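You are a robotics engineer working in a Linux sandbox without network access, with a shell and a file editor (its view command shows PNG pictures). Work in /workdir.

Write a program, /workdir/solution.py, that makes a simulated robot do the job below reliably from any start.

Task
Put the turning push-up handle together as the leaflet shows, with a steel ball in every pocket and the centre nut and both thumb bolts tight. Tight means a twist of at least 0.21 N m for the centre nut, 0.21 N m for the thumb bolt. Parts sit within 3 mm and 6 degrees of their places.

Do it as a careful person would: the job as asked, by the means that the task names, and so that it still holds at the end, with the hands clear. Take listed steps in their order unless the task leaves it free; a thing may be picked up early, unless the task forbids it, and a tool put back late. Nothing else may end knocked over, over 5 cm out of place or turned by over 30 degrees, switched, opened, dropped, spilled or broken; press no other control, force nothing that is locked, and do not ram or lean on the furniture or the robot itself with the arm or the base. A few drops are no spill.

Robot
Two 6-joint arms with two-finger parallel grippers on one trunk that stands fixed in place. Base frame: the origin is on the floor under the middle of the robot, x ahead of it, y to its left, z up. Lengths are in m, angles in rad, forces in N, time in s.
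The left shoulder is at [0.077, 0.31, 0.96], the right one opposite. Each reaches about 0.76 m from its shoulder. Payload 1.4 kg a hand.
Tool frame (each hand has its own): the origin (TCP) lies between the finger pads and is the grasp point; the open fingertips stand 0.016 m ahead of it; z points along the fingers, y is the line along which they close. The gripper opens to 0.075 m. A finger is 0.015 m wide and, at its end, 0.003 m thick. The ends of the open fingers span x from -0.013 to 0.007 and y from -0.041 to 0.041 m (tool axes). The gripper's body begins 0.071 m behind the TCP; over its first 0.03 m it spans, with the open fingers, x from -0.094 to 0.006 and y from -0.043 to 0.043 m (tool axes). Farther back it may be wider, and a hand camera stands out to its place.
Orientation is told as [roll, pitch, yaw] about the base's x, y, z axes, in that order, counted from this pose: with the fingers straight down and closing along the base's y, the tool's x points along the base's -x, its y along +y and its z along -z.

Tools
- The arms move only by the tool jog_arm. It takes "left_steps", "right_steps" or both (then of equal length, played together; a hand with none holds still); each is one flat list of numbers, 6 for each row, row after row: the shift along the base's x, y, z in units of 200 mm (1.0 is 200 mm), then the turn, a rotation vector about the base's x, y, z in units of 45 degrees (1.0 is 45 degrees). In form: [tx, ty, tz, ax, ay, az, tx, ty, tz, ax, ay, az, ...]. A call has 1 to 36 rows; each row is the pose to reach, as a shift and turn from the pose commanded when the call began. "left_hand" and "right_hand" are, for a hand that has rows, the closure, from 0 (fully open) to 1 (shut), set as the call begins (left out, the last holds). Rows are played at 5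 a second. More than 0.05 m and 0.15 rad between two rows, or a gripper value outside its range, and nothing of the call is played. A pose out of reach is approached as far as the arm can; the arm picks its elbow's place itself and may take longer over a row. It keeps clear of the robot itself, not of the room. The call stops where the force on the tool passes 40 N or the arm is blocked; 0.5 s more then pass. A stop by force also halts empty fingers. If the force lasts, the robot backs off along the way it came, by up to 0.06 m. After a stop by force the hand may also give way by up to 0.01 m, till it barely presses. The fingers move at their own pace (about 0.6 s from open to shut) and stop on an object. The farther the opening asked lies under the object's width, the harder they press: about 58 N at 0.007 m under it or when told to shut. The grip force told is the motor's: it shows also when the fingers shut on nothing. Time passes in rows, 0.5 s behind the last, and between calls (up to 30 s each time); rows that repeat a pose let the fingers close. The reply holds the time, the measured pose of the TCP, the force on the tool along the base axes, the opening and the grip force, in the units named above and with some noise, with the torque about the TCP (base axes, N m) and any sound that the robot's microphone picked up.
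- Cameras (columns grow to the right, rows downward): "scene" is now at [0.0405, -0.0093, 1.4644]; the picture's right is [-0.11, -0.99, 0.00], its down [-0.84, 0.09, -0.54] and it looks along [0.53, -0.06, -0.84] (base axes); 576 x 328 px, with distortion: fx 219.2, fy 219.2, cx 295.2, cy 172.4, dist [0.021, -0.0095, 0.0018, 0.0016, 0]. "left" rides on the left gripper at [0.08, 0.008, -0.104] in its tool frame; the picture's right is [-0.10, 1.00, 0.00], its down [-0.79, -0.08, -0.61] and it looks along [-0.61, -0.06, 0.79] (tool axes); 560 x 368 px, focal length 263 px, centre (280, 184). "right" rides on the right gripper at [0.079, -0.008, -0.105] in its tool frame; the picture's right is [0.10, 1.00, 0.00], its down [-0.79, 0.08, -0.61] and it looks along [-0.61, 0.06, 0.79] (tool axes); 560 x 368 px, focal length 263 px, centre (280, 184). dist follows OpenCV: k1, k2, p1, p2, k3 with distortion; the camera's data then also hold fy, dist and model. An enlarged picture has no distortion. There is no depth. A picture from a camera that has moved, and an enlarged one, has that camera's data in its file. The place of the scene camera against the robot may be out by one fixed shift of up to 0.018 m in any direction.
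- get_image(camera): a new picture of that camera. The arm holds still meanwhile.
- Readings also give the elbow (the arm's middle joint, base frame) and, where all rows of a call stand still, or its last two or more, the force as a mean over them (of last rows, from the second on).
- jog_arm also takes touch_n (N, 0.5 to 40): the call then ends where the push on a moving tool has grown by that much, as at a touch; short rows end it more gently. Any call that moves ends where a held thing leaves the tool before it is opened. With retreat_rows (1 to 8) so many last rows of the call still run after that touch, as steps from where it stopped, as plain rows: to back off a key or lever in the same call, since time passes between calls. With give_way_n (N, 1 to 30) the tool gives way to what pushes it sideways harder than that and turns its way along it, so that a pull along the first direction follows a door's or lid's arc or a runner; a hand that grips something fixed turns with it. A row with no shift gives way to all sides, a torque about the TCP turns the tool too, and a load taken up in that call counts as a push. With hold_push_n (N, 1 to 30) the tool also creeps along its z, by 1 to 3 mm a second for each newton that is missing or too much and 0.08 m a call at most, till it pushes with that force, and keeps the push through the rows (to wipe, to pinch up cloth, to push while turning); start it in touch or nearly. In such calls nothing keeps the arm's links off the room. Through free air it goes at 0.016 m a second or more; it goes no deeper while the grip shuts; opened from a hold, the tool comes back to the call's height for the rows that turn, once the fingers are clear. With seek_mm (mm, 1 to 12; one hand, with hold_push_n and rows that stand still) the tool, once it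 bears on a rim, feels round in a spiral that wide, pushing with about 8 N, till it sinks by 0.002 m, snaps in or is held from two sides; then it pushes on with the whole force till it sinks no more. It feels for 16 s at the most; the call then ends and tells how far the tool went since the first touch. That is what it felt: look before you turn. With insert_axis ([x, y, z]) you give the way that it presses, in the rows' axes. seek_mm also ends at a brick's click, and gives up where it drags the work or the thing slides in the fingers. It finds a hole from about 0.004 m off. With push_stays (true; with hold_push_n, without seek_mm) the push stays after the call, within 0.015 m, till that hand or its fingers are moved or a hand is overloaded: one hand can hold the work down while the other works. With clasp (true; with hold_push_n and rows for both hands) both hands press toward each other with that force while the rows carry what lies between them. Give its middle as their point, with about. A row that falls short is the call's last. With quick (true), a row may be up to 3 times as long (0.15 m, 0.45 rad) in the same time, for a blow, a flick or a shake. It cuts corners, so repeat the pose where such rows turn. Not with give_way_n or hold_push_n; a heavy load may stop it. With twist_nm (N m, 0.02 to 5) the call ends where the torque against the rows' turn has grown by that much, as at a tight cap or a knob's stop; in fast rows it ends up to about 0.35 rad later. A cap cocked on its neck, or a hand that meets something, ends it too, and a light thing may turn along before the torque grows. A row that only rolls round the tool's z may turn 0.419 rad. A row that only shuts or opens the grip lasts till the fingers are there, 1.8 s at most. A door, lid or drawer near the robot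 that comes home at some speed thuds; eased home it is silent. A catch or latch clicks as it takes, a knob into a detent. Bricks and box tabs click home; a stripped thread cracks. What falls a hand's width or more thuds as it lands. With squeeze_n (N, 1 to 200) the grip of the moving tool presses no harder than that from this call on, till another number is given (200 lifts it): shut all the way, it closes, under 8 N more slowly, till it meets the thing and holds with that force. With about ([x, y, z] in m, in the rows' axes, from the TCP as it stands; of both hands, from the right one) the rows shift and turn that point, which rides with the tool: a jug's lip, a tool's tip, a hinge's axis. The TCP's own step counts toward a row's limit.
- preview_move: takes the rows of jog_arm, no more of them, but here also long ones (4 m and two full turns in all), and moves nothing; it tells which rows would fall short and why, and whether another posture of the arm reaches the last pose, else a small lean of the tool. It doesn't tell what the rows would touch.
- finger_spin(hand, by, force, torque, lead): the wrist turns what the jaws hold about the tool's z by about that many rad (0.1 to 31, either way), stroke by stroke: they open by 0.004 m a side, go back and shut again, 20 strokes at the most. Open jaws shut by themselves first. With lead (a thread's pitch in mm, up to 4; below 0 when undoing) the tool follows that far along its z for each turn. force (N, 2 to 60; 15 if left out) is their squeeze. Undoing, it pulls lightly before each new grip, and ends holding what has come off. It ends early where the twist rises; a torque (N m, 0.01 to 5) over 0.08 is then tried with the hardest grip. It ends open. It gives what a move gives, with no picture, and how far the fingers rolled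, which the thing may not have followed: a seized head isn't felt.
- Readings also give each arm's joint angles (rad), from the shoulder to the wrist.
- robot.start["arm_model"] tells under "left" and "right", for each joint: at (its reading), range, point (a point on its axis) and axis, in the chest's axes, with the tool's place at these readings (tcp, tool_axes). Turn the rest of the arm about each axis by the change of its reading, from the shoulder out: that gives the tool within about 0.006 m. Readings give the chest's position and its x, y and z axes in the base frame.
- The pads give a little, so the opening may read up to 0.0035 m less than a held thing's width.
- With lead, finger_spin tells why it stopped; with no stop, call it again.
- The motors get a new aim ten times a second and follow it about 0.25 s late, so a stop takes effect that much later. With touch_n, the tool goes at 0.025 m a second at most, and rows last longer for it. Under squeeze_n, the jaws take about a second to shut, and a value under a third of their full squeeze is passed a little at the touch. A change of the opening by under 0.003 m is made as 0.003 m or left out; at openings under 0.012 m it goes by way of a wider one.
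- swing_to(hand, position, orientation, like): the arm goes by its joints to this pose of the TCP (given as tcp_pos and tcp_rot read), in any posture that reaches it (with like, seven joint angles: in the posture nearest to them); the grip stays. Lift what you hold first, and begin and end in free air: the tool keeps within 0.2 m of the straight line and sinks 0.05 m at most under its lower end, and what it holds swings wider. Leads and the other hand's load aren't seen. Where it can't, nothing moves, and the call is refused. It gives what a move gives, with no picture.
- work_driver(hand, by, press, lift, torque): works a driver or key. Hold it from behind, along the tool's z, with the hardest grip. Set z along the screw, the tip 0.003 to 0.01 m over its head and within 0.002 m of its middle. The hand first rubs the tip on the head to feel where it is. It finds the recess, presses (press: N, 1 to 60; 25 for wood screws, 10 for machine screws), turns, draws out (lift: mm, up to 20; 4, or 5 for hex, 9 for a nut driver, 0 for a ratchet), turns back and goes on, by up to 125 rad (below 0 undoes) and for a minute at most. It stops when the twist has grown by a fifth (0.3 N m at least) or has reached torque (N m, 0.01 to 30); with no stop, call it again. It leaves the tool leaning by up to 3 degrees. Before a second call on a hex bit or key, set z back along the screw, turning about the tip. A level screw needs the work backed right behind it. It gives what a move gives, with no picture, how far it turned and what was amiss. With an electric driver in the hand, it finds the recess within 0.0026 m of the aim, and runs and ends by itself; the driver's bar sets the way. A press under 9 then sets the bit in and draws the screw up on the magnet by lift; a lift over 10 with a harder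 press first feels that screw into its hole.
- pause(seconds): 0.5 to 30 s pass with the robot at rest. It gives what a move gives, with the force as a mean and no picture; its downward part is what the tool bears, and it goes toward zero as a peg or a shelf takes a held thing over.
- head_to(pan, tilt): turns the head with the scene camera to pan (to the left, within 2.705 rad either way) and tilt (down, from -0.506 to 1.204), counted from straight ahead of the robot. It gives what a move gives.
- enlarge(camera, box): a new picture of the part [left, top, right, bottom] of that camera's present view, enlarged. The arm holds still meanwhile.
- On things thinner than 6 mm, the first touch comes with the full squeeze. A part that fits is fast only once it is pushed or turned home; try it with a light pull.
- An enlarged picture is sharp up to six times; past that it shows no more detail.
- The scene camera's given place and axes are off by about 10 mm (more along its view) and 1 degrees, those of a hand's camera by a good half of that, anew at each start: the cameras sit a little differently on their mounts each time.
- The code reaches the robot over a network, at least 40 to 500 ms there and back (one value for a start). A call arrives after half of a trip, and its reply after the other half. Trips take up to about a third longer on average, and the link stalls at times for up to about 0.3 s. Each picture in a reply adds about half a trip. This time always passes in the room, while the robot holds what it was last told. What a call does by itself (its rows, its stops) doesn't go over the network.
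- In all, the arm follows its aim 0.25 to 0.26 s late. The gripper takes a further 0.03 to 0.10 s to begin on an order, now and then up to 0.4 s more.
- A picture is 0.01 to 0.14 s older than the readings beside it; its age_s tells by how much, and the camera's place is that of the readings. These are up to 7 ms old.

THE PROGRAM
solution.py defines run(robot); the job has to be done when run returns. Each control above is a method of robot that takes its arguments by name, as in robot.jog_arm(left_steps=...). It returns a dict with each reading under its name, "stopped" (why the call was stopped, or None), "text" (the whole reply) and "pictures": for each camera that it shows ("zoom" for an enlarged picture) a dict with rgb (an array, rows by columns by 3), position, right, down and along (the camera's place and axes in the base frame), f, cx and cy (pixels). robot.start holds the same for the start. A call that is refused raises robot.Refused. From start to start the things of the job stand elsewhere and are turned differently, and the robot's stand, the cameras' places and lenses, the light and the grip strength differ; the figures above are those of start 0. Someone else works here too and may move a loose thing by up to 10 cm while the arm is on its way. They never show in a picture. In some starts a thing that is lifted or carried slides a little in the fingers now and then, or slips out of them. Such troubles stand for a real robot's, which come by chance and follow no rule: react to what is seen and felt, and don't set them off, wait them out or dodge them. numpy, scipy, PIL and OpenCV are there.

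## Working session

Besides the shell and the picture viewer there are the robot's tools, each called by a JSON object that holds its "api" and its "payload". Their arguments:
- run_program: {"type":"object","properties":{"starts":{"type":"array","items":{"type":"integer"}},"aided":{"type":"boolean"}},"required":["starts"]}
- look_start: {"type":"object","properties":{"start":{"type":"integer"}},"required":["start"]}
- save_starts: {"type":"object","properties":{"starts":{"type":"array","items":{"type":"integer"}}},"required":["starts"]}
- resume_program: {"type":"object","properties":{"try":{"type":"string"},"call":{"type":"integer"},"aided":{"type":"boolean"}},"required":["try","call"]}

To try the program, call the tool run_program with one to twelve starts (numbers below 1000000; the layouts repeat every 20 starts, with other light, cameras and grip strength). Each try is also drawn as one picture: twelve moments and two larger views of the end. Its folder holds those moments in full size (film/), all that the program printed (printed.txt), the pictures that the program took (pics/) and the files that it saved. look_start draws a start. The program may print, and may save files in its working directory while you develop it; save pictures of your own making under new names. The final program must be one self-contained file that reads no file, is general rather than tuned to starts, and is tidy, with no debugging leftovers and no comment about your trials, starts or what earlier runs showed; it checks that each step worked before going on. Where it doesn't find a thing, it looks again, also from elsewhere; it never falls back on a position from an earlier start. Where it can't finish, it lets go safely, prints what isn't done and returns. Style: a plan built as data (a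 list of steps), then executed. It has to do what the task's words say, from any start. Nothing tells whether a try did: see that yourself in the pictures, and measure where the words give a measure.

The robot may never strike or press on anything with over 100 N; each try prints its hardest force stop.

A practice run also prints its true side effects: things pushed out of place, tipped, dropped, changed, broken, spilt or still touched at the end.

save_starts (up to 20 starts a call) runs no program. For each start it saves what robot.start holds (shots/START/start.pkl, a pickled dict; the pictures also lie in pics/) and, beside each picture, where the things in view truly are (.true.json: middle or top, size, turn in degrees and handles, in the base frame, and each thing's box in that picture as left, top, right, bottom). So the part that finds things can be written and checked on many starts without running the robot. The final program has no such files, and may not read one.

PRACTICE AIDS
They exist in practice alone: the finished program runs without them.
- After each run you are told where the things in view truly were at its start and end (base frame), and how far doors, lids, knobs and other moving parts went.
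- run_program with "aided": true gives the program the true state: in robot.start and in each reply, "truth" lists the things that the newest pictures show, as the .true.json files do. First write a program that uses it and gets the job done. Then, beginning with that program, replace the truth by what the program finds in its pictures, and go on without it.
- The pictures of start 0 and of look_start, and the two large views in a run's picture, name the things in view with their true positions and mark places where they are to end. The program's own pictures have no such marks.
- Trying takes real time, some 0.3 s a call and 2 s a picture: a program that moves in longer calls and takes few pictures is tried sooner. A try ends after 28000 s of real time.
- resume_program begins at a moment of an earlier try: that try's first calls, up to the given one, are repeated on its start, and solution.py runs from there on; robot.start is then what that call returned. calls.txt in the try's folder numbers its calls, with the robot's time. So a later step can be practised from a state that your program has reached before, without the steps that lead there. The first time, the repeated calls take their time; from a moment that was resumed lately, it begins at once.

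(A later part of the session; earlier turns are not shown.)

```bash
cd /workdir; cat src/l_steps.py
```

```text
# ---------------------------------------------------------------- the steps of the job

ORIGIN = np.zeros(3)


def calibrate_arms(bench):
    """Calibrates both arms on the base, then sets the head's camera by them."""
    base = bench.handle["base"]
    seen = base.pose
    for k, arm in enumerate(sorted(bench.arms, key=lambda arm: norm(shoulder(arm.hand) - base.middle))):
        bench.park(arm)
        calibrate(bench.room, arm, base, fixed=k > 0)
    bench.head_error = base.pose @ inv(seen) @ bench.head_error
    measured = base.middle
    bench.survey()
    if norm((base.middle - measured)[:2]) > 0.004:
        bench.head_error = seen @ inv(shifted(base.pose, measured - base.middle)) @ bench.head_error
        raise Trouble("the base was moved meanwhile")


def hover(bench, arm, place, height, part):
    """Brings the load over its place and measures both. `place` gives that place as the handle now stands."""
    bench.see_load(arm)
    bench.room.travel(arm, shifted(bench.tool_for(arm, place()), height * EZ))
    bench.see_load(arm)
    bench.see_handle(arm, part)
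    look_dev(bench, arm, part, place())  # DEV


def feel_in(bench, arm, place, depth, part):
    """Sets the load into a close fit, whose mouth it touches at `place`; it is in once it is seen `depth` below that.
    A picture leaves the distance along its line of sight in doubt; one taken in touch with the mouth settles that."""
    feeler = Feeler(arm, bench.tool_for(arm, place()), place()[:3, 3])
    for count, sunk in enumerate(feeler.pecks(70)):
        note("  peck", count, mm(feeler.landing()))  # DEV
        if count % 7 and abs(sunk) < 0.0014:
            continue
        if sunk > 0.002 and depth > 0.003:
            feeler.push_on(0.006)
        bench.see_load(arm)
        bench.see_handle(arm, part)
        look_dev(bench, arm, part, place())  # DEV
        height = (arm.held - place())[2, 3]
        if height < -depth:
            return
        if height > 0.006:
            break
        sight = unit(place()[:3, 3] - (arm.tool @ arm.mount)[:3, 3])
        mouth = shifted(place(), sight * height * sight[2] / (sight[2] ** 2 + 0.05))
        mouth[2, 3] = arm.held[2, 3]
        feeler.expect(bench.tool_for(arm, mouth), mouth[:3, 3])
    raise Trouble(f"the {arm.load.kind.name} doesn't go in")


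def fit_ball(bench, name):
    def pocket():
        return bench.pocket(name[1])

    arm = bench.fetch(BALL, alike(BALL, pocket()), 0.03)
    hover(bench, arm, pocket, 0.025, bench.handle["base"])
    tool = arm.way.target @ arm.way.grasp
    arm.come_to(shifted(tool, 0.002 * EZ + (pocket() - tool @ arm.grip)[:3, 3]))
    bench.let_go(arm, pocket(), name, 0.009)


def count_balls(bench):
    """Looks into all pockets at once, and fills any that is empty."""
    for _ in POCKETS:
        bench.survey()
        if not bench.empty_pockets():
            return
        fit_ball(bench, ("ball", bench.empty_pockets()[0]))
    raise Trouble("a pocket stays empty")


def fit_bush(bench, name):
    base = bench.handle["base"]

    def at(height):
        return shifted(base.pose, height * EZ)

    arm = bench.fetch(BUSH, alike(BUSH, at(PLATE_TOP)), 0.06)
    hover(bench, arm, lambda: at(STUD_TOP), 0.018, base)
    feel_in(bench, arm, lambda: at(STUD_STEP), 0.005, base)
    lower(arm, bench.tool_for(arm, at(PLATE_TOP + 0.002)))
    bench.let_go(arm, at(PLATE_TOP), name, back=EZ)


def lower(arm, T):
    """Lowers the load, which its fit guides, to the height that it has with the tool at T."""
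    for _ in range(3):
        lacking = (arm.tool - T)[2, 3]
        if lacking < 0.0015:
            return
        arm.follow(spaced(arm.goal, shifted(arm.goal, -min(lacking, (arm.goal - T)[2, 3] + 0.012) * EZ), 0.002))


def foresight(bench, disc):
    """How hard the later steps would be with the disc at this pose."""
    room, total = bench.room, 0.0
    bar = Thing(BAR, shifted(disc, (BAR_SEAT - DISC_SEAT) * EZ))
    tools = (alike(BAR, bar.pose)[:2, None] @ pinches(BAR, ORIGIN, 0.0325, 0.008, (0,), range(-30, 41, 10)).tools).reshape(-1, 4, 4)
    arm = min(bench.arms, key=lambda arm: sum(norm(shoulder(arm.hand) - thing.middle) for thing in bench.loose(BAR)))
    total += min(4.0, (strain(arm, tools) + crowding(room.clearance(arm, tools, 0.04))).min())
    for side in (1, -1):
        hole = shifted(bar.pose, side * SOCKET_X * bar.axis)
        stance = best_stance(room, bench.arms, hole[:3, 3] + 0.02 * EZ, 0.0045, 0.04, (), (60,), bar.axis)
        total += min(stance.cost, 6.0) if stance else 8.0
    return total


def fit_disc(bench, name):
    if bench.empty_pockets():
        count_balls(bench)
    base = bench.handle["base"]

    def at(height):
        return shifted(base.pose, height * EZ)

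    targets = alike(DISC, at(DISC_SEAT))
    prices = np.tile([foresight(bench, T) for T in targets[:18]], 2)
    note("  prices", prices[:18].round(1))  # DEV
    arm = bench.fetch(DISC, targets, 0.05, prices - prices.min())
    hover(bench, arm, lambda: at(STUD_TOP), 0.016, base)
    feel_in(bench, arm, lambda: at(STUD_STEP), 0.0019, base)
    arm.press(arm.tool, 3.0, arm.held[:3, 3])
    place = standing(base.pose[:2, 3], heading(arm.held[:3, 0]), arm.held[2, 3])
    arm.relax()
    bench.let_go(arm, place, name)


def press_disc(bench):
    """Pushes the disc home with a fingertip on each side of the stud."""
    base, disc = bench.handle["base"], bench.handle["disc"]
    gap = 0.026
    for force in (22, 28, 32):
        stance = best_stance(bench.room, bench.arms, disc.pose[:3, 3] + 0.011 * EZ, 0, gap, [base, bench.handle["bush"]], (0,))
        if not stance:
            raise Trouble("the disc's middle is out of reach")
        arm, yaw = stance.arm, stance.yaws[0]

        def top():
            return apply(disc.pose, 0.008 * EZ)

        def tool(height):
            return stance.tool(yaw, top() + (height + 0.006 * np.sin(stance.pitch)) * EZ, 0)

        bench.park(arm)
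        arm.open_to(gap)
        bench.room.travel(arm, tool(0.035))
        bench.see_handle(arm, disc)
        arm.come_to(tool(0.003))
        for share in np.linspace(0.15, 1, 7):
            level = shifted(tool(0), (arm.tool - tool(0))[2, 3] * EZ)
            arm.press(level, share * force, top(), 3)
            note("  press", round(share * force), mm(offset(tool(0), arm.tool)), arm.force)  # DEV
        arm.relax()
        arm.back_off(0.035)
        bench.see_handle(arm, disc)
        found = bench.measure(arm, base)
        height = (disc.pose - found.pose)[2, 3]
        note("  disc height", mm(height))  # DEV
        base.pose = shifted(disc.pose @ inv(pose(disc.pose[:3, :3])) @ pose(base.pose[:3, :3]), -DISC_SEAT * EZ)
        if found.quality > base.kind.clear and height < DISC_SEAT + 0.0025:
            return
    raise Trouble("the disc doesn't go home")


def start_nut(bench, name):
    base, disc = bench.handle["base"], bench.handle["disc"]

    def at(height):
        return shifted(base.pose, height * EZ)

    arm = bench.fetch(NUT, alike(NUT, at(STUD_TOP - 0.008)), 0.04)
    hover(bench, arm, lambda: at(STUD_TOP), 0.022, disc)
    feel_in(bench, arm, lambda: at(STUD_TOP), 0.0045, disc)
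    lower(arm, bench.tool_for(arm, at(STUD_TOP - 0.008)))
    place = standing(base.pose[:2, 3], heading(arm.held[:3, 0]), at(STUD_TOP - 0.008)[2, 3])
    arm.relax()
    bench.let_go(arm, place, name)


UPRIGHT_WAY = [  # rows, then tilt (degrees), shift inward, height, push inward and push down at their end
    (0, 9, -0.003, 0.004, 0, 0), (6, 9, -0.003, -0.001, 0, 0.7), (12, 9, 0.001, -0.002, 1.0, 1.5),
    (14, 0, 0, -0.005, 0.3, 2.0), (8, 0, 0, -0.0085, 0, 3.0), (4, 0, 0, -0.0085, 0, 0.5)]


def fit_upright(bench, name):
    """Sets the upright's foot tilted into the socket's mouth, draws it against the rim and rights it."""
    disc = bench.handle["disc"]

    def at(height):
        return disc.pose @ pose(p=(name[1] * SOCKET_X, 0, height))

    arm = bench.fetch(UPRIGHT, alike(UPRIGHT, at(SOCKET_FLOOR)), 0.045)
    for attempt in range(4):
        hover(bench, arm, lambda: at(SOCKET_TOP), 0.022, disc)
        level, mouth = bench.tool_for(arm, at(SOCKET_TOP)), at(SOCKET_TOP)[:3, 3]
        inward = rz((0, 0, 0.5, -0.5)[attempt]) @ unit((shoulder(arm.hand) - mouth) * (1, 1, 0))

        def tilted(angle, along, height):
            return shifted(turned(level, angle * DEG * np.cross(EZ, inward), mouth), along * inward + height * EZ)

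        arm.line(tilted(9, -0.003, 0.016), 0.005)
        arm.come_to(tilted(*UPRIGHT_WAY[0][1:4]))
        keys = np.vstack([np.linspace(a[1:], b[1:], b[0] + 1)[1:] for a, b in zip(UPRIGHT_WAY, UPRIGHT_WAY[1:])])
        lag = arm.lag()
        arm.play([arm.bearing(tilted(*key[:3]), key[3] * inward - key[4] * EZ, mouth) + lag for key in keys])
        note("  foot", mm((arm.held - at(SOCKET_FLOOR))[:3, 3]), round(tilt(arm.held) / DEG, 1))  # DEV
        if (arm.held - at(SOCKET_FLOOR))[2, 3] < 0.003:
            bench.let_go(arm, at(SOCKET_FLOOR), name)
            return
        arm.relax()
        arm.back_off(0.025)
    raise Trouble("the upright doesn't go into its socket")


UPRIGHT_PAIR = Shape().join(UPRIGHT.shape, (SOCKET_X, 0, 0)).join(UPRIGHT.shape, (-SOCKET_X, 0, 0))


def see_uprights(bench, arm, over):
    """Measures the uprights from both sides of the held bar, whose tool pose over them is `over`."""
    disc, uprights = bench.handle["disc"], [bench.handle["upright", side] for side in (1, -1)]
    points, views = np.vstack([apply(part.pose, skin(UPRIGHT)) for part in uprights]), []
    across = unit(over[:3, 1] * (1, 1, 0))
    for aside in (0.033, -0.033):
        poses = np.array([shifted(over, share * aside * across + 0.005 * EZ) for share in (1, 0.7, 0.4, 0)])
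        free = bench.room.clearance(arm, poses, arm.gap, load=arm.load, grip=arm.grip) > 0.006
        arm.line(poses[np.argmax(free & (slack(arm.joints(poses)) > 0.04) | (np.arange(4) == 3))])
        views.append(arm.view(points, 0.01))
    pair = Thing(Kind("uprights", UPRIGHT_PAIR, [], 0.03, 0.07, 2), shifted(disc.pose, SOCKET_FLOOR * EZ))
    prior, screens = belief((0.003, 0.003, 0.002), (0.003, 0.003, 0.02)), bench.room.screens(pair, uprights)
    found = best_fit(views, UPRIGHT_PAIR, pair.pose, prior, screens, enough=0.75)
    note("  pair", round(found.quality, 2), found.count, mm(offset(pair.pose, found.pose)))  # DEV
    if found.quality < UPRIGHT.clear:
        raise Trouble("the uprights aren't where they were")
    bench.move_handle(disc, shifted(found.pose, -SOCKET_FLOOR * EZ))
    arm.line(over)


def fit_bar(bench, name):
    """Feels one end of the bar onto its spigot, and then, if it hasn't followed, swings the other end onto its own."""
    disc = bench.handle["disc"]

    def at(height):
        T = shifted(disc.pose, (BAR_SEAT - DISC_SEAT + height) * EZ)
        return min(alike(BAR, T), key=lambda other: norm(offset(other, arm.way.target)[3:]))

    def slope():
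        return abs(arm.held[2, 0])

    arm = bench.fetch(BAR, alike(BAR, shifted(disc.pose, (BAR_SEAT - DISC_SEAT) * EZ)), 0.04)
    spigot = SPIGOT_TOP - SHOULDER
    hover(bench, arm, lambda: at(0), 0.032, disc)
    for _ in range(5):
        see_uprights(bench, arm, bench.tool_for(arm, at(0.03)))
        arm.come_to(bench.tool_for(arm, at(0.012)))
        arm.open_to(0, 5, squeeze_n=6)
        bench.see_load(arm)
        level, middle = bench.tool_for(arm, at(spigot)), at(spigot)[:3, 3]
        feeler = Feeler(arm, level, middle)
        for sunk in feeler.pecks(24):
            note("  peck a", mm(feeler.landing()))  # DEV
            if abs(sunk) > 0.0008:
                bench.see_load(arm)
                if slope() > 1.8 * DEG or sunk > 0.0035:
                    break
                feeler.expect(shifted(feeler.level, -sunk * EZ), middle)
        if slope() > 1.8 * DEG:
            low, high = sorted((apply(arm.held, (side * SOCKET_X, 0, 0)) for side in (1, -1)), key=lambda end: end[2])
            feeler.expect(shifted(feeler.level, feeler.landing()), high)
            for sunk in feeler.pecks(25, low, 0.003):
                note("  peck b", mm(feeler.landing()))  # DEV
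                if sunk > 0.0018:
                    break
        arm.press(arm.tool, 4.0, middle)
        bench.see_load(arm)
        note("  bar", mm((arm.held - at(0))[:3, 3]), round(slope() / DEG, 1))  # DEV
        if slope() < 1.2 * DEG and (arm.held - at(0))[2, 3] < 0.002:
            arm.relax()
            bench.let_go(arm, shifted(disc.pose, (BAR_SEAT - DISC_SEAT) * EZ), name, 0.014)
            return
        arm.play([arm.joints(shifted(level, height * EZ), True) + feeler.lag for height in np.linspace(-0.003, 0.008, 6)])
        arm.open_to(0, 3, squeeze_n=SQUEEZE[BAR])
        arm.back_off(0.017)
        bench.see_load(arm)
    raise Trouble("the bar doesn't go onto the uprights")


def start_bolt(bench, name):
    """Feeds a bolt's tip into the upright's bore and lets the bolt slide down to the thread."""
    bar = bench.handle["bar"]

    def at(height):
        return bar.pose @ pose(p=(name[1] * SOCKET_X, 0, height))

    mouth, home = SPIGOT_TOP - SHOULDER - BAR_HALF, BAR_HALF - BOLT_SHANK + 0.004
    arm = bench.fetch(BOLT, alike(BOLT, at(-0.022)), 0.05)
    hover(bench, arm, lambda: at(BAR_HALF), 0.02, bar)
    feel_in(bench, arm, lambda: at(mouth), 0.0045, bar)
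    lower(arm, bench.tool_for(arm, at(-0.02)))
    arm.relax()
    bench.let_go(arm, at(home), name, 0.017, unit(0.5 * EZ - arm.tool[:3, 2] * (1, 1, 0)))


def shift_bar(bench, side):
    """Takes the bar by its middle and pushes it, within the play of its fits, away from the bolt on one side.
    That bolt's head would else come down on the end of the bar's grip and bind there."""
    bar, gap, depth = bench.handle["bar"], 0.048, 0.006
    stance = best_stance(bench.room, bench.arms, bar.middle, depth, gap, [], (0,), bar.axis)
    if not stance:
        return
    arm = stance.arm
    note(" shift", arm.hand, round(stance.cost, 2), round(stance.pitch / DEG))  # DEV
    bench.park(arm)
    arm.open_to(gap)
    bench.room.travel(arm, stance.tool(stance.yaws[0], bar.middle + 0.04 * EZ, depth))
    bench.see_handle(arm, bar)
    arm.come_to(stance.tool(stance.yaws[0], bar.middle, depth))
    arm.open_to(0, 6, squeeze_n=20)
    arm.come_to(shifted(arm.tool, -0.003 * side * bar.axis), side * bar.axis, (0.0,))
    arm.open_to(gap, 4)
    arm.back_off(0.04)


def run_down(bench, name):
    """Turns a knob down its thread till it is half a turn short of bearing; returns the turner that stands over it.
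    A knob that binds on the way is loosened and tried again."""
    for _ in range(3):
        turner = Turner(bench, name)
        if turner.turn_to(turner.thread.turns - 0.5):
            return turner
        turner.wrench(13, -1)
        turner.leave()
        if turner.knob.kind is BOLT:
            shift_bar(bench, name[1])
    raise Trouble(f"the {turner.knob.kind.name} binds")


def screw_in(bench, name):
    run_down(bench, name).leave()


def tighten(bench, name):
    """Turns a knob down its whole thread, and tightens it with the hardest grip."""
    turner = run_down(bench, name)
    for press in (8, 8, 8, 13, 13, 18, 23):
        while not turner.stroke() and bench.turns[name] < turner.thread.turns + 2:
            pass
        if turner.wrench(press) > TIGHT:
            turner.leave()
            return
    raise Trouble(f"the {turner.knob.kind.name} doesn't get tight")
```

```bash
cd /workdir; cat src/e_arm.py src/f_room.py
```

```text
# ---------------------------------------------------------------- one arm

ROW_SHIFT, ROW_TURN = 0.2, np.pi / 4
CAMERA = np.array([0.0792, 0.0077, -0.1048])    # the left hand's, in its tool frame
SETTLE = 4      # rows that stand still, for the soft joints to catch up
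JOINT_STIFFNESS = np.array([80.0, 80.0, 80.0, 10.0, 10.0, 10.0])
ERROR_SPREADS = np.r_[np.array([0.5, 0.7, 0.7, 1.8, 2.0, 2.0]) * DEG, [0.006] * 3, 0.5 * DEG, 0.7 * DEG, 0.01 * DEG,
                      [0.007] * 3, [0.5 * DEG] * 3]


def spaced(A, B, step=0.03, turn=0.12):
    """Poses along the straight way from A to B, without A."""
    x = offset(A, B)
    count = int(max(1, np.ceil(norm(x[:3]) / step), np.ceil(norm(x[3:]) / turn)))
    return [moved(A, x * (k + 1) / count) for k in range(count)]


class Arm:
    """Moves one hand and takes its pictures, all in true poses, with the arm's errors allowed for."""

    def __init__(self, robot, hand):
        self.robot, self.hand = robot, hand
        self.load, self.grip, self.way, self.origin = None, None, None, None
        first, self.bias = View(robot.start["pictures"][hand]), np.zeros(3)
        self.note(robot.start)
        self.bias = first.told[:3, 3] - apply(self.read, CAMERA * (1, SIDE[hand], 1))   # of the TCP's reading
        self.note(robot.start)
        self.aim = self.read
        self.told_mount, self.f, self.frame = inv(self.read) @ first.told, first.f, first.size
        self.assume(np.zeros(18))

    def note(self, reply):
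        R = Rotation.from_euler("xyz", reply[f"{self.hand}_tcp_rot"]).as_matrix()
        self.read = pose(R @ DOWN, self.bias + reply[f"{self.hand}_tcp_pos"])
        self.gap = reply[f"{self.hand}_finger_gap"]
        self.force = np.array(reply[f"{self.hand}_ft_force"])
        self.torque = np.array(reply[f"{self.hand}_ft_torque"])

    def assume(self, errors):
        """Takes these errors as true: joint zeros, then shift and turn of the shoulder and of the camera."""
        self.errors = errors
        self.stand = shifted(turned(np.eye(4), errors[9:12], shoulder(self.hand)), errors[6:9])
        self.mount = moved(self.told_mount, errors[12:])

    def nudge(self, shift):
        """Takes the arm to stand elsewhere by this much, till the errors are assumed again."""
        self.stand = shifted(self.stand, shift)

    def at(self, q):
        """The tool's true pose at the joint readings q."""
        return self.stand @ forward(self.hand, q + self.errors[:6])

    def joints(self, T, stretch=False):
        """The joint readings at which the tool truly has the pose (or poses) T."""
        return inverse(self.hand, inv(self.stand) @ T, stretch) - self.errors[:6]

    def true(self, read):
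        return self.at(inverse(self.hand, read, True))

    @property
    def tool(self):
        return self.true(self.read)

    @property
    def goal(self):
        return self.true(self.aim)

    @property
    def held(self):
        return self.tool @ self.grip

    def play(self, joints, **options):
        """Runs through rows of joint readings; tells whether a twist that was watched for ended them."""
        if not np.isfinite(joints).all():
            raise Trouble(f"a move is out of the {self.hand} arm's reach")
        joints = np.clip(joints, JOINT_LOW + 0.005, JOINT_HIGH - 0.005)
        return self.play_poses([forward(self.hand, q) for q in joints], **options)

    def play_poses(self, poses, **options):
        poses = [T for A, B in zip([self.aim] + poses, poses) for T in spaced(A, B, 0.048, 0.145)]
        end = poses[-1]
        while poses:
            count = sum(1 for _ in itertools.takewhile(lambda T: norm(offset(self.aim, T)[3:]) < 2.8, poses[:36]))
            rows, poses = poses[:count], poses[count:]
            steps = [offset(self.aim, T) / np.repeat((ROW_SHIFT, ROW_TURN), 3) for T in rows]
            reply = self.robot.jog_arm(**{f"{self.hand}_steps": np.ravel(steps).round(6).tolist()}, **options)
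            self.note(reply)
            short = "out of reach" in reply["text"]
            if short or reply["stopped"]: note("   !", reply["stopped"], brief(reply["text"]))  # DEV
            if "is now the measured one" in reply["text"]:
                self.aim = self.read
            elif reply["stopped"] or short:
                way = [T for A, B in zip([self.aim] + rows, rows) for T in [A] + spaced(A, B, 0.0005, 0.005)]
                self.aim = min(way, key=lambda T: norm(offset(T, self.read) * (1, 1, 1, 0.1, 0.1, 0.1)))
            else:
                self.aim = rows[-1]
            if reply["stopped"] and "twist_nm" in options:
                return True
            if reply["stopped"] or short and norm(offset(self.aim, end)[:3]) > 0.015:
                raise Trouble(f"the {self.hand} arm didn't get through a move ({reply['stopped'] or 'out of reach'})")
        return False

    def follow(self, poses, **options):
        return self.play(self.joints(np.array(poses), True), **options)

    def line(self, T, step=0.02, **options):
        return self.follow(spaced(self.goal, T, step) + [T] * SETTLE, **options)

    def sweep(self, waypoints, step=0.035):
        """Moves by the joints through the waypoints, easing in and out."""
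        points, rows = [inverse(self.hand, self.aim, True)] + list(waypoints), []
            way = [forward(self.hand, q) for q in np.linspace(a, b, 13)]
            pace = np.max([(norm(x[:3]) / step, norm(x[3:]) / 0.125) for x in map(offset, way, way[1:])])
            count = max(1, int(np.ceil(12 * pace)))
            shares = np.cumsum(np.r_[0.4, np.ones(count), 0.4])
            rows += [a + (b - a) * share / shares[-1] for share in shares]
        return self.play(rows + rows[-1:] * SETTLE)

    def open_to(self, gap, rows=1, **options):
        self.play_poses([self.aim] * rows, **{f"{self.hand}_hand": float(np.clip(1 - gap / FULL_GAP, 0, 1))}, **options)

    def glide(self, T, step=0.0012, **options):
        """Moves slowly by what the tool lacks of the pose T, which takes up the lag of the joints."""
        poses = spaced(self.goal, moved(self.goal, offset(self.tool, T)), step, 0.03)
        return self.follow(poses + poses[-1:], **options)

    def come_to(self, T, back=EZ, stops=(0.008, 0.003, 0.0), tolerance=0.001):
        """Comes to a pose from behind it without ever backing up, which the joints' friction would spoil."""
        for distance in stops:
            if (self.tool - T)[:3, 3] @ back > distance + 0.001:
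                self.glide(shifted(T, distance * back))
        for _ in range(3):
            miss = (self.tool - T)[:3, 3]
            along = miss @ back
            if along < tolerance and norm(miss - along * back) < tolerance:
                break
            self.glide(shifted(T, min(along, 0) * back))

    def lag(self):
        """How far the joints trail what they were told."""
        return inverse(self.hand, self.aim, True) - inverse(self.hand, self.read, True)

    def bearing(self, T, force, point, twist=0.0):
        """Joint aims with which the tool, held up at the pose T, presses with a force at a point."""
        q = self.joints(T, True)
        rates = np.array([offset(self.at(q), self.at(q + 1e-5 * e)) for e in np.eye(6)]) / 1e-5
        return q + rates @ np.r_[force, np.cross(point - T[:3, 3], force) + twist * EZ] / JOINT_STIFFNESS

    def press(self, T, force, point, rows=4):
        self.play([self.bearing(T, -force * EZ, point)] * rows)

    def relax(self):
        """Takes the push off, where the tool is."""
        if self.aim[2, 3] < self.read[2, 3] + 0.002:
            self.play_poses(spaced(self.aim, shifted(self.read, 0.002 * EZ), 0.02) + [shifted(self.read, 0.002 * EZ)])

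    def back_off(self, distance, back=EZ):
        """Draws the tool back by a distance, or as far as it can go."""
        poses = spaced(self.goal, shifted(self.goal, distance * back), 0.012)
        reached = np.cumprod(slack(self.joints(np.array(poses))) > 0.01).sum()
        if reached:
            self.follow(poses[:reached] + [poses[reached - 1]] * SETTLE)

    def view(self, points, margin):
        """An enlarged picture that shows the points and a margin round them."""
        Q = apply(inv(self.tool @ self.mount), np.reshape(points, (-1, 3)))
        uv, border = self.f * Q[:, :2] / Q[:, 2:] + self.frame / 2, self.f * margin / Q[:, 2].mean()
        low, high = np.clip([uv.min(0) - border, uv.max(0) + border], 0, self.frame)
        size = self.frame * np.clip(((high - low) / self.frame).max(), 1 / 6, 1)
        corner = np.clip((low + high - size) / 2, 0, self.frame - size)
        reply = self.robot.enlarge(camera=self.hand, box=np.r_[corner, corner + size].round(2).tolist())
        view = View(reply["pictures"]["zoom"])
        view.read = view.told @ inv(self.told_mount)
        self.bias = self.bias + 0.08 * np.clip((view.read - self.read)[:3, 3], -0.0004, 0.0004)
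        self.read = view.read
        view.camera, view.screens = self.tool @ self.mount, [(finger_shape(self.gap)[1], self.tool)]
        if self.load:
            view.screens.append((self.load.kind.shape, self.held))
        return view
# ---------------------------------------------------------------- keeping clear

def tool_turn(yaw, pitch=0.0, lean=0.0):
    """Fingers down, pitched toward the camera's side, leaned about the tool's x and turned about the vertical."""
    return rz(yaw) @ ry(-pitch) @ rx(lean) @ DOWN


def stack(turns, place, tool_point=(0, 0, 0)):
    """Tool poses with these orientations that put a point of the tool at a place."""
    T = np.tile(np.eye(4), (len(turns), 1, 1))
    T[:, :3, :3] = turns
    T[:, :3, 3] = place - T[:, :3, :3] @ np.asarray(tool_point, float)
    return T


def all_shifted(T, d):
    T = T.copy()
    T[..., :3, 3] += d
    return T


WRIST_SPHERES = np.array([(0, 0, 0.085, 0.06), (0.07, 0, 0.025, 0.045), (-0.1, 0, 0.09, 0.055)])
TRUNK = [brick((-0.2, -0.36, 0), (0.165, 0.36, 0.86)), brick((-0.2, -0.22, 0), (0.05, 0.22, 1.1))]
LOOKING_TURNS = np.array([tool_turn(yaw * DEG, pitch * DEG, lean * DEG) for yaw in range(-180, 180, 20)
                          for pitch in (-30, -15, 0, 15, 30) for lean in (-30, -15, 0, 15, 30)])


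class Room:
    """What stands where, and ways for the arms between it."""

    def __init__(self):
        self.things, self.furniture = [], []
        self.mishaps = []       # tool poses with which taking something went wrong
        self.chance = np.random.default_rng(0)

    def solids(self, ignore=()):
        things = [thing for thing in self.things if thing not in ignore and thing.pose is not None]
        return TRUNK + self.furniture + [solid for thing in things for solid in thing.solids()]

    def screens(self, thing, ignore=()):
        """The things that may hide some of this one."""
        return [(t.kind.shape, t.pose) for t in self.things if t is not thing and t not in ignore and t.pose is not None
                and norm(t.middle - thing.middle) < t.kind.radius + thing.kind.radius + 0.06]

    def clearance(self, arm, tools, gap, ignore=(), load=None, grip=None, floor=TABLE_Z):
        """For each tool pose, how far the fingers and the load stay from other things; the rest of the hand
        and the wrist count as a little larger than they are."""
        spheres = hand_spheres(gap)
        if load is not None:
            points = apply(grip, skin(load.kind))
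            spheres = np.vstack([spheres, np.c_[points, np.zeros(len(points))]])
        P = np.einsum("nij,kj->nki", tools[:, :3, :3], spheres[:, :3]) + tools[:, None, :3, 3]
        q = arm.joints(tools, True)
        link = Rotation.from_euler("ZY", np.c_[q[:, 0], q[:, 1:4].sum(1)]).as_matrix()
        wrist = P[:, len(hand_spheres(gap)) - 1, None] + np.einsum("nij,kj->nki", link, WRIST_SPHERES[:, :3])
        P, radii = np.concatenate([P, wrist], 1), np.r_[spheres[:, 3], WRIST_SPHERES[:, 3]]
        gaps = np.minimum(distance_to(self.solids(ignore), P), P[..., 2] - floor) - radii
        return np.where(radii > 0, np.maximum(gaps - 0.006, 0.6 * gaps - 0.0012), gaps).min(1)

    def route(self, arm, end, margin=0.025):
        """Joint waypoints from where the arm is to the joint readings `end`, clear of everything."""
        start = inverse(arm.hand, arm.aim, True)
        ends = [arm.at(start), arm.at(end)]
        at_ends = self.clearance(arm, np.array(ends), arm.gap, load=arm.load, grip=arm.grip)

        def worst(points):
            lack = -1.0
                count = norm(arm.at(a)[:3, 3] - arm.at(b)[:3, 3]) / 0.012 + abs(a - b).max() / 0.12
                tools = np.array([arm.at(q) for q in np.linspace(a, b, int(np.clip(count, 3, 70)))])
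                needed = np.min([gap - 0.002 + 0.2 * np.linalg.norm(tools[:, :3, 3] - T[:3, 3], axis=1)
                                 for gap, T in zip(at_ends, ends)], 0)
                gaps = self.clearance(arm, tools, arm.gap, load=arm.load, grip=arm.grip)
                lack = max(lack, (np.minimum(needed, margin) - gaps).max())
            return lack

        def raised(q, rise):
            for back in (0, 0.3, 0.7, 1.2):
                T = arm.at(q)
                inward = unit((shoulder(arm.hand) - T[:3, 3]) * (1, 1, 0))
                up = arm.joints(shifted(T, rise * (EZ + back * inward)))
                if slack(up) > 0.04:
                    return up
            return q - (0, 2 * rise, 0, 0, 0, 0)

        routes = [[start, end]] + [[start, raised(start, rise), raised(end, rise), end] for rise in (0.04, 0.08, 0.13)]
        for points in routes:
            if worst(points) <= 0:
                return points[1:]
        for _ in range(30):
            rise = self.chance.uniform(0.03, 0.15)
            middle = arm.joints(pose(tool_turn(*self.chance.normal(0, (0.6, 0.2, 0.2))), np.r_[
                shoulder(arm.hand)[:2] + self.chance.uniform((0.18, -0.25), (0.38, 0.25)), 0.93 + rise]))
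            points = [start, raised(start, rise), middle, raised(end, rise), end]
            if slack(middle) > 0.05 and worst(points) <= 0:
                return points[1:]
        lack, best = min((worst(points), k) for k, points in enumerate(routes))
        if lack > 0.6 * margin:
            raise Trouble(f"the {arm.hand} arm has no free way")
        return routes[best][1:]

    def travel(self, arm, T):
        arm.sweep(self.route(arm, arm.joints(T, True)), 0.025 if arm.load else 0.04)

    def vantages(self, arm, point, ahead, margin=0.02):
        """Free tool poses from which the hand's camera sees a point, `ahead` of the fingers."""
        tools = stack(LOOKING_TURNS, point, (0, 0, ahead))
        tools = tools[slack(arm.joints(tools)) > 0.1]
        if len(tools):
            tools = tools[self.clearance(arm, tools, arm.gap, load=arm.load, grip=arm.grip) > margin]
        return tools
```

```bash
cd /workdir; cat src/h_grasp.py
```

```text
# ---------------------------------------------------------------- choosing grasps

SPARE = 0.014       # by how much the fingers open wider than the thing they take


@dataclass(eq=False)
class Grasps:
    tools: np.ndarray       # the tool's poses in the part's frame
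    width: np.ndarray
    opening: np.ndarray
    skew: np.ndarray        # by how much the closing fingers turn the lying part about the vertical

    def __add__(self, other):
        return Grasps(*(np.concatenate(pair) for pair in zip(vars(self).values(), vars(other).values())))

    def taking(self, origin):
        """The tool's poses for a part that lies at `origin`."""
        tools, turns = origin @ self.tools, Rotation.from_rotvec(np.outer(self.skew, EZ)).as_matrix()
        return stack(turns @ tools[:, :3, :3], tools[:, :3, 3] + 0.012 * tools[:, :3, 2], 0.012 * EZ)


def pinch_point(depth):
    """The point between the pads that lies `depth` behind the fingertips."""
    return np.array([0.0005, 0, 0.016 - depth])


def pinches(kind, point, width, depth, yaws, pitches, leans=(0,), rolls=(0,), spare=SPARE, skew=0):
    """Grasps with a point of the part `depth` behind the fingertips. The angles, in degrees, are those of
    tool_turn and a roll about the part's x."""
    turns = [rx(roll * DEG) @ tool_turn(*np.multiply(angles, DEG))
             for roll, *angles in itertools.product(rolls, yaws, pitches, leans)]
    tools, spheres = stack(np.array(turns), point, pinch_point(depth)), hand_spheres(width + 0.003)
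    P = np.einsum("nij,kj->nki", tools[:, :3, :3], spheres[:, :3]) + tools[:, None, :3, 3]
    tools = tools[(distance_to(kind.solids, P) - spheres[:, 3]).min(1) > -0.0005]
    return Grasps(tools, *(np.full(len(tools), value) for value in (width, width + spare, skew * DEG)))


@functools.cache
def fitting_grasps(kind):
    """The grasps with which a part can be fitted into the handle."""
    round_about, pitches = range(0, 360, 15), range(-30, 41, 10)
    if kind is BALL:
        return pinches(kind, (0, 0, 0), 0.016, 0.0045, round_about, pitches, (-15, 0, 15))
    if kind is BUSH:
        return pinches(kind, (0, 0, 0.017), 0.02, 0.009, round_about, pitches)
    if kind is NUT:
        return pinches(kind, (0, 0, 0.011), 0.03, 0.006, range(0, 360, 60), pitches)
    if kind is UPRIGHT:
        return pinches(kind, (0, 0, 0.042), 0.022, 0.011, round_about, pitches)
    if kind is DISC:
        return (pinches(kind, (SOCKET_X, 0, 0.019), 0.032, 0.007, round_about, pitches)
                + pinches(kind, (-SOCKET_X, 0, 0.019), 0.032, 0.007, round_about, pitches))
    if kind is BAR:
        return pinches(kind, (0, 0, 0), 0.0325, 0.008, (0, 180), pitches, rolls=range(0, 360, 10))
    return pinches(kind, (0, 0, 0.085), 0.029, 0.007, range(0, 360, 10), (-55, -60, -65, -70))


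@functools.cache
def moving_grasps(kind):
    """The grasps with which a part can be moved on the table."""
    round_about, pitches = range(0, 360, 10), np.arange(-62.5, 63, 2.5)
    if kind is BOLT:
        steep, flat = ([side * (90 + slant) for slant in pitches if (abs(slant) < 30) == upright for side in (1, -1)]
                       for upright in (True, False))
        sets = [pinches(kind, (0, 0, 0.085), 0.029, 0.006, round_about, steep + flat),
                pinches(kind, (0, 0, 0.0832), 0.0157, -0.005, round_about, (0,), (90, -90))]
        sets += [pinches(kind, (0, 0, 0.0865), 0.029, 0.003, round_about, flat, skew=skew) for skew in (-15, 0, 15)]
        for depth, slants in ((0.004, steep[::4] + steep[1::4]), (0.001, flat)):
            sets.append(pinches(kind, (0, 0, 0.062), 0.006, depth, round_about, slants))
            sets += [pinches(kind, (0, 0, 0.048), 0.006, depth, round_about, slants, spare=0.026, skew=side * skew)
                     for skew in (20, 35, 45, 55) for side in (1, -1)]
    elif kind is BAR:
        sets = [pinches(kind, (x, 0, 0), width, 0.005, (0, 180), pitches, rolls=round_about, spare=0.011)
                for x, width in ((-0.034, 0.03), (-0.02, 0.032), (0, 0.0325), (0.02, 0.032), (0.034, 0.03))]
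        sets += [pinches(kind, (x, 0, 0), 0.032, 0.007, (0, 180), pitches, rolls=round_about, spare=0.02, skew=skew)
                 for x in (-0.025, 0, 0.025) for skew in (-20, 20)]
    else:
        point, width, depth, step = {BALL: ((0, 0, 0), 0.016, 0.004, 5), BUSH: ((0, 0, 0.017), 0.02, 0.007, 10),
                                     NUT: ((0, 0, 0.011), 0.03, 0.005, 30), UPRIGHT: ((0, 0, 0.042), 0.022, 0.008, 10),
                                     DISC: ((SOCKET_X, 0, 0.019), 0.032, 0.007, 10)}[kind]
        sets = [fitting_grasps(kind), pinches(kind, point, width, depth, range(0, 360, step), pitches, spare=0.01)]
    return sum(sets[1:], sets[0])


def alike(kind, T):
    """The poses in which a part is as good as at T."""
    if kind is BAR:
        return np.array([T @ pose(R) for R in (np.eye(3), rz(np.pi), rx(np.pi), ry(np.pi))])
    return np.array([T @ pose(rz(2 * np.pi * k / 36)) for k in range(36)])


def levelled(thing):
    """The pose of a lying thing, rolled a little so that some of its grasps close level."""
    if abs(thing.axis[2]) > 0.5:
        return thing.pose
    across = thing.pose[:3, 1]
    roll = np.arctan2(-across[2], np.cross(thing.axis, across)[2])
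    return turned(thing.pose, wrap(roll, 10 * DEG) * thing.axis, thing.middle)


def retreat(tools):
    """The direction in which a hand comes to a grasp and leaves it."""
    return unit(EZ - tools[..., :3, 2])


def strain(arm, tools):
    """A cost for postures near the arm's limits or far from upright; infinite beyond the limits."""
    q = arm.joints(tools)
    room = slack(q)
    slant = 0.5 * np.arccos(np.clip(-tools[..., 2, 2], -1, 1)) ** 2 + tools[..., 2, 1] ** 2
    return np.where(room > 0.04, 30 * np.maximum(0.3 - room, 0) ** 2 + 0.05 * q[..., 5] ** 2 + 3 * slant, np.inf)


def crowding(gaps, least=0.0):
    return np.where(gaps > least, np.maximum(1 - gaps / 0.006, 0) ** 2 + 0.3 * np.maximum(1 - gaps / 0.012, 0), np.inf)


@dataclass(eq=False)
class Way:
    """How an arm takes a thing from where it lies and brings it to a target."""
    cost: float
    arm: Arm
    thing: Thing
    tool: np.ndarray        # where the tool takes it
    grasp: np.ndarray       # the tool's pose in the thing's frame, once it is held
    width: float
    opening: float
    skew: float
    target: np.ndarray

    def fits(self, gap):
        """Whether fingers that have shut to this gap hold the thing."""
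        return -min(0.005, 0.58 * self.width) < gap - self.width < 0.005 + 0.02 * abs(self.skew)


class Errand:
    """The ways to bring a thing to one of some target poses, coming from `rise` above; each target has its price."""

    def __init__(self, room, thing, grasps, targets, rise, prices=0.0):
        self.room, self.thing, self.grasps = room, thing, grasps
        self.targets, self.rise, self.prices, self.known = targets, rise, prices, {}

    def placing(self, arm, k):
        """The least cost of putting the thing down with one of the grasps, and its target."""
        if (arm, k) not in self.known:
            tools = self.targets @ self.grasps.tools[k]
            cost = self.prices + np.maximum(strain(arm, tools), strain(arm, all_shifted(tools, self.rise * EZ)))
            chosen = np.flatnonzero(np.isfinite(cost))
            gaps = [self.room.clearance(arm, all_shifted(tools[chosen], up * EZ), self.grasps.width[k] + 0.008,
                                        [self.thing]) for up in (0, self.rise / 2)] if len(chosen) else [[]]
            cost[chosen] += crowding(np.min(gaps, 0), -0.002)
            self.known[arm, k] = cost.min(), self.targets[cost.argmin()]
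        return self.known[arm, k]

    def picking(self, arm, tools):
        """What it costs to take the thing by each of the grasps, with the tool at these poses."""
        cost = np.maximum(strain(arm, tools), strain(arm, all_shifted(tools, 0.03 * retreat(tools))))
        cost += 2.0 * (self.grasps.skew != 0) + abs(self.grasps.skew)
        for T in self.room.mishaps:
            cost += 3.0 * np.exp(-(((tools - T)[:, :3] / (0.5, 0.5, 0.5, 0.03)) ** 2).sum((1, 2)))
        cost[(tools[:, 2, 2] > -0.3) | (abs(tools[:, 2, 1]) > 0.6)] = np.inf
        for opening in np.unique(self.grasps.opening):
            chosen = np.flatnonzero(np.isfinite(cost) & (self.grasps.opening == opening))
            T, ignore = tools[chosen], [] if self.grasps.skew[chosen].any() else [self.thing]
            if len(T):
                cost[chosen] += crowding(np.min([
                    self.room.clearance(arm, all_shifted(T, back * retreat(T)), opening, ignore, floor=TABLE_Z - 0.001)
                    for back in (0, 0.012, 0.03)], 0))
        return cost

    def best(self, arms, origin=None):
        """The cheapest way, from where the thing lies or from another pose; None if there is none."""
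        grasps, way = self.grasps, None
        tools = grasps.taking(levelled(Thing(self.thing.kind, self.thing.pose if origin is None else origin)))
        for arm in arms:
            costs = self.picking(arm, tools)
            for k in np.argsort(costs)[:120]:
                if costs[k] >= (way.cost if way else np.inf):
                    break
                cost, target = self.placing(arm, k)
                if costs[k] + cost < (way.cost if way else np.inf):
                    way = Way(costs[k] + cost, arm, self.thing, tools[k], grasps.tools[k], grasps.width[k],
                              grasps.opening[k], grasps.skew[k], target)
        return way


@dataclass(eq=False)
class Stance:
    """How an arm stands over a knob: it turns clockwise through the yaws, at one pitch."""
    cost: float
    arm: Arm
    pitch: float
    yaws: np.ndarray

    def tool(self, yaw, point, depth):
        return stack([tool_turn(yaw, self.pitch)], point, pinch_point(depth))[0]


def best_stance(room, arms, point, depth, gap, ignore, spans, across=None):
    """The cheapest stance over a point for a turn by one of the spans (degrees), or None.
    If there is a direction `across`, the fingers should close across it in the middle of the turn."""
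    best, yaws = None, np.arange(180, -180, -10) * DEG
    for arm, pitch in itertools.product(arms, np.array([0, 12, 20, 25, 30, 35, 40]) * DEG):
        tools = stack(np.array([tool_turn(yaw, pitch) for yaw in yaws]), point, pinch_point(depth))
        cost = np.maximum(strain(arm, tools), strain(arm, all_shifted(tools, 0.015 * EZ)))
        chosen = np.flatnonzero(np.isfinite(cost))
        if len(chosen):
            cost[chosen] += crowding(room.clearance(arm, tools[chosen], gap, ignore), -0.002)
        for span in spans:
            steps = span // 10
            total = np.max([np.roll(cost, -k) for k in range(steps + 1)], 0) + 0.5 * (span < max(spans))
            if across is not None:
                skew = abs(wrap(yaws - span / 2 * DEG - heading(across), np.pi)) / DEG
                total += np.clip((skew - 8) / 15, 0, 1.7) ** 2
            if total.min() < (best.cost if best else np.inf):
                best = Stance(total.min(), arm, pitch, yaws[total.argmin()] - np.linspace(0, span * DEG, span // 7 + 1))
    return best
```

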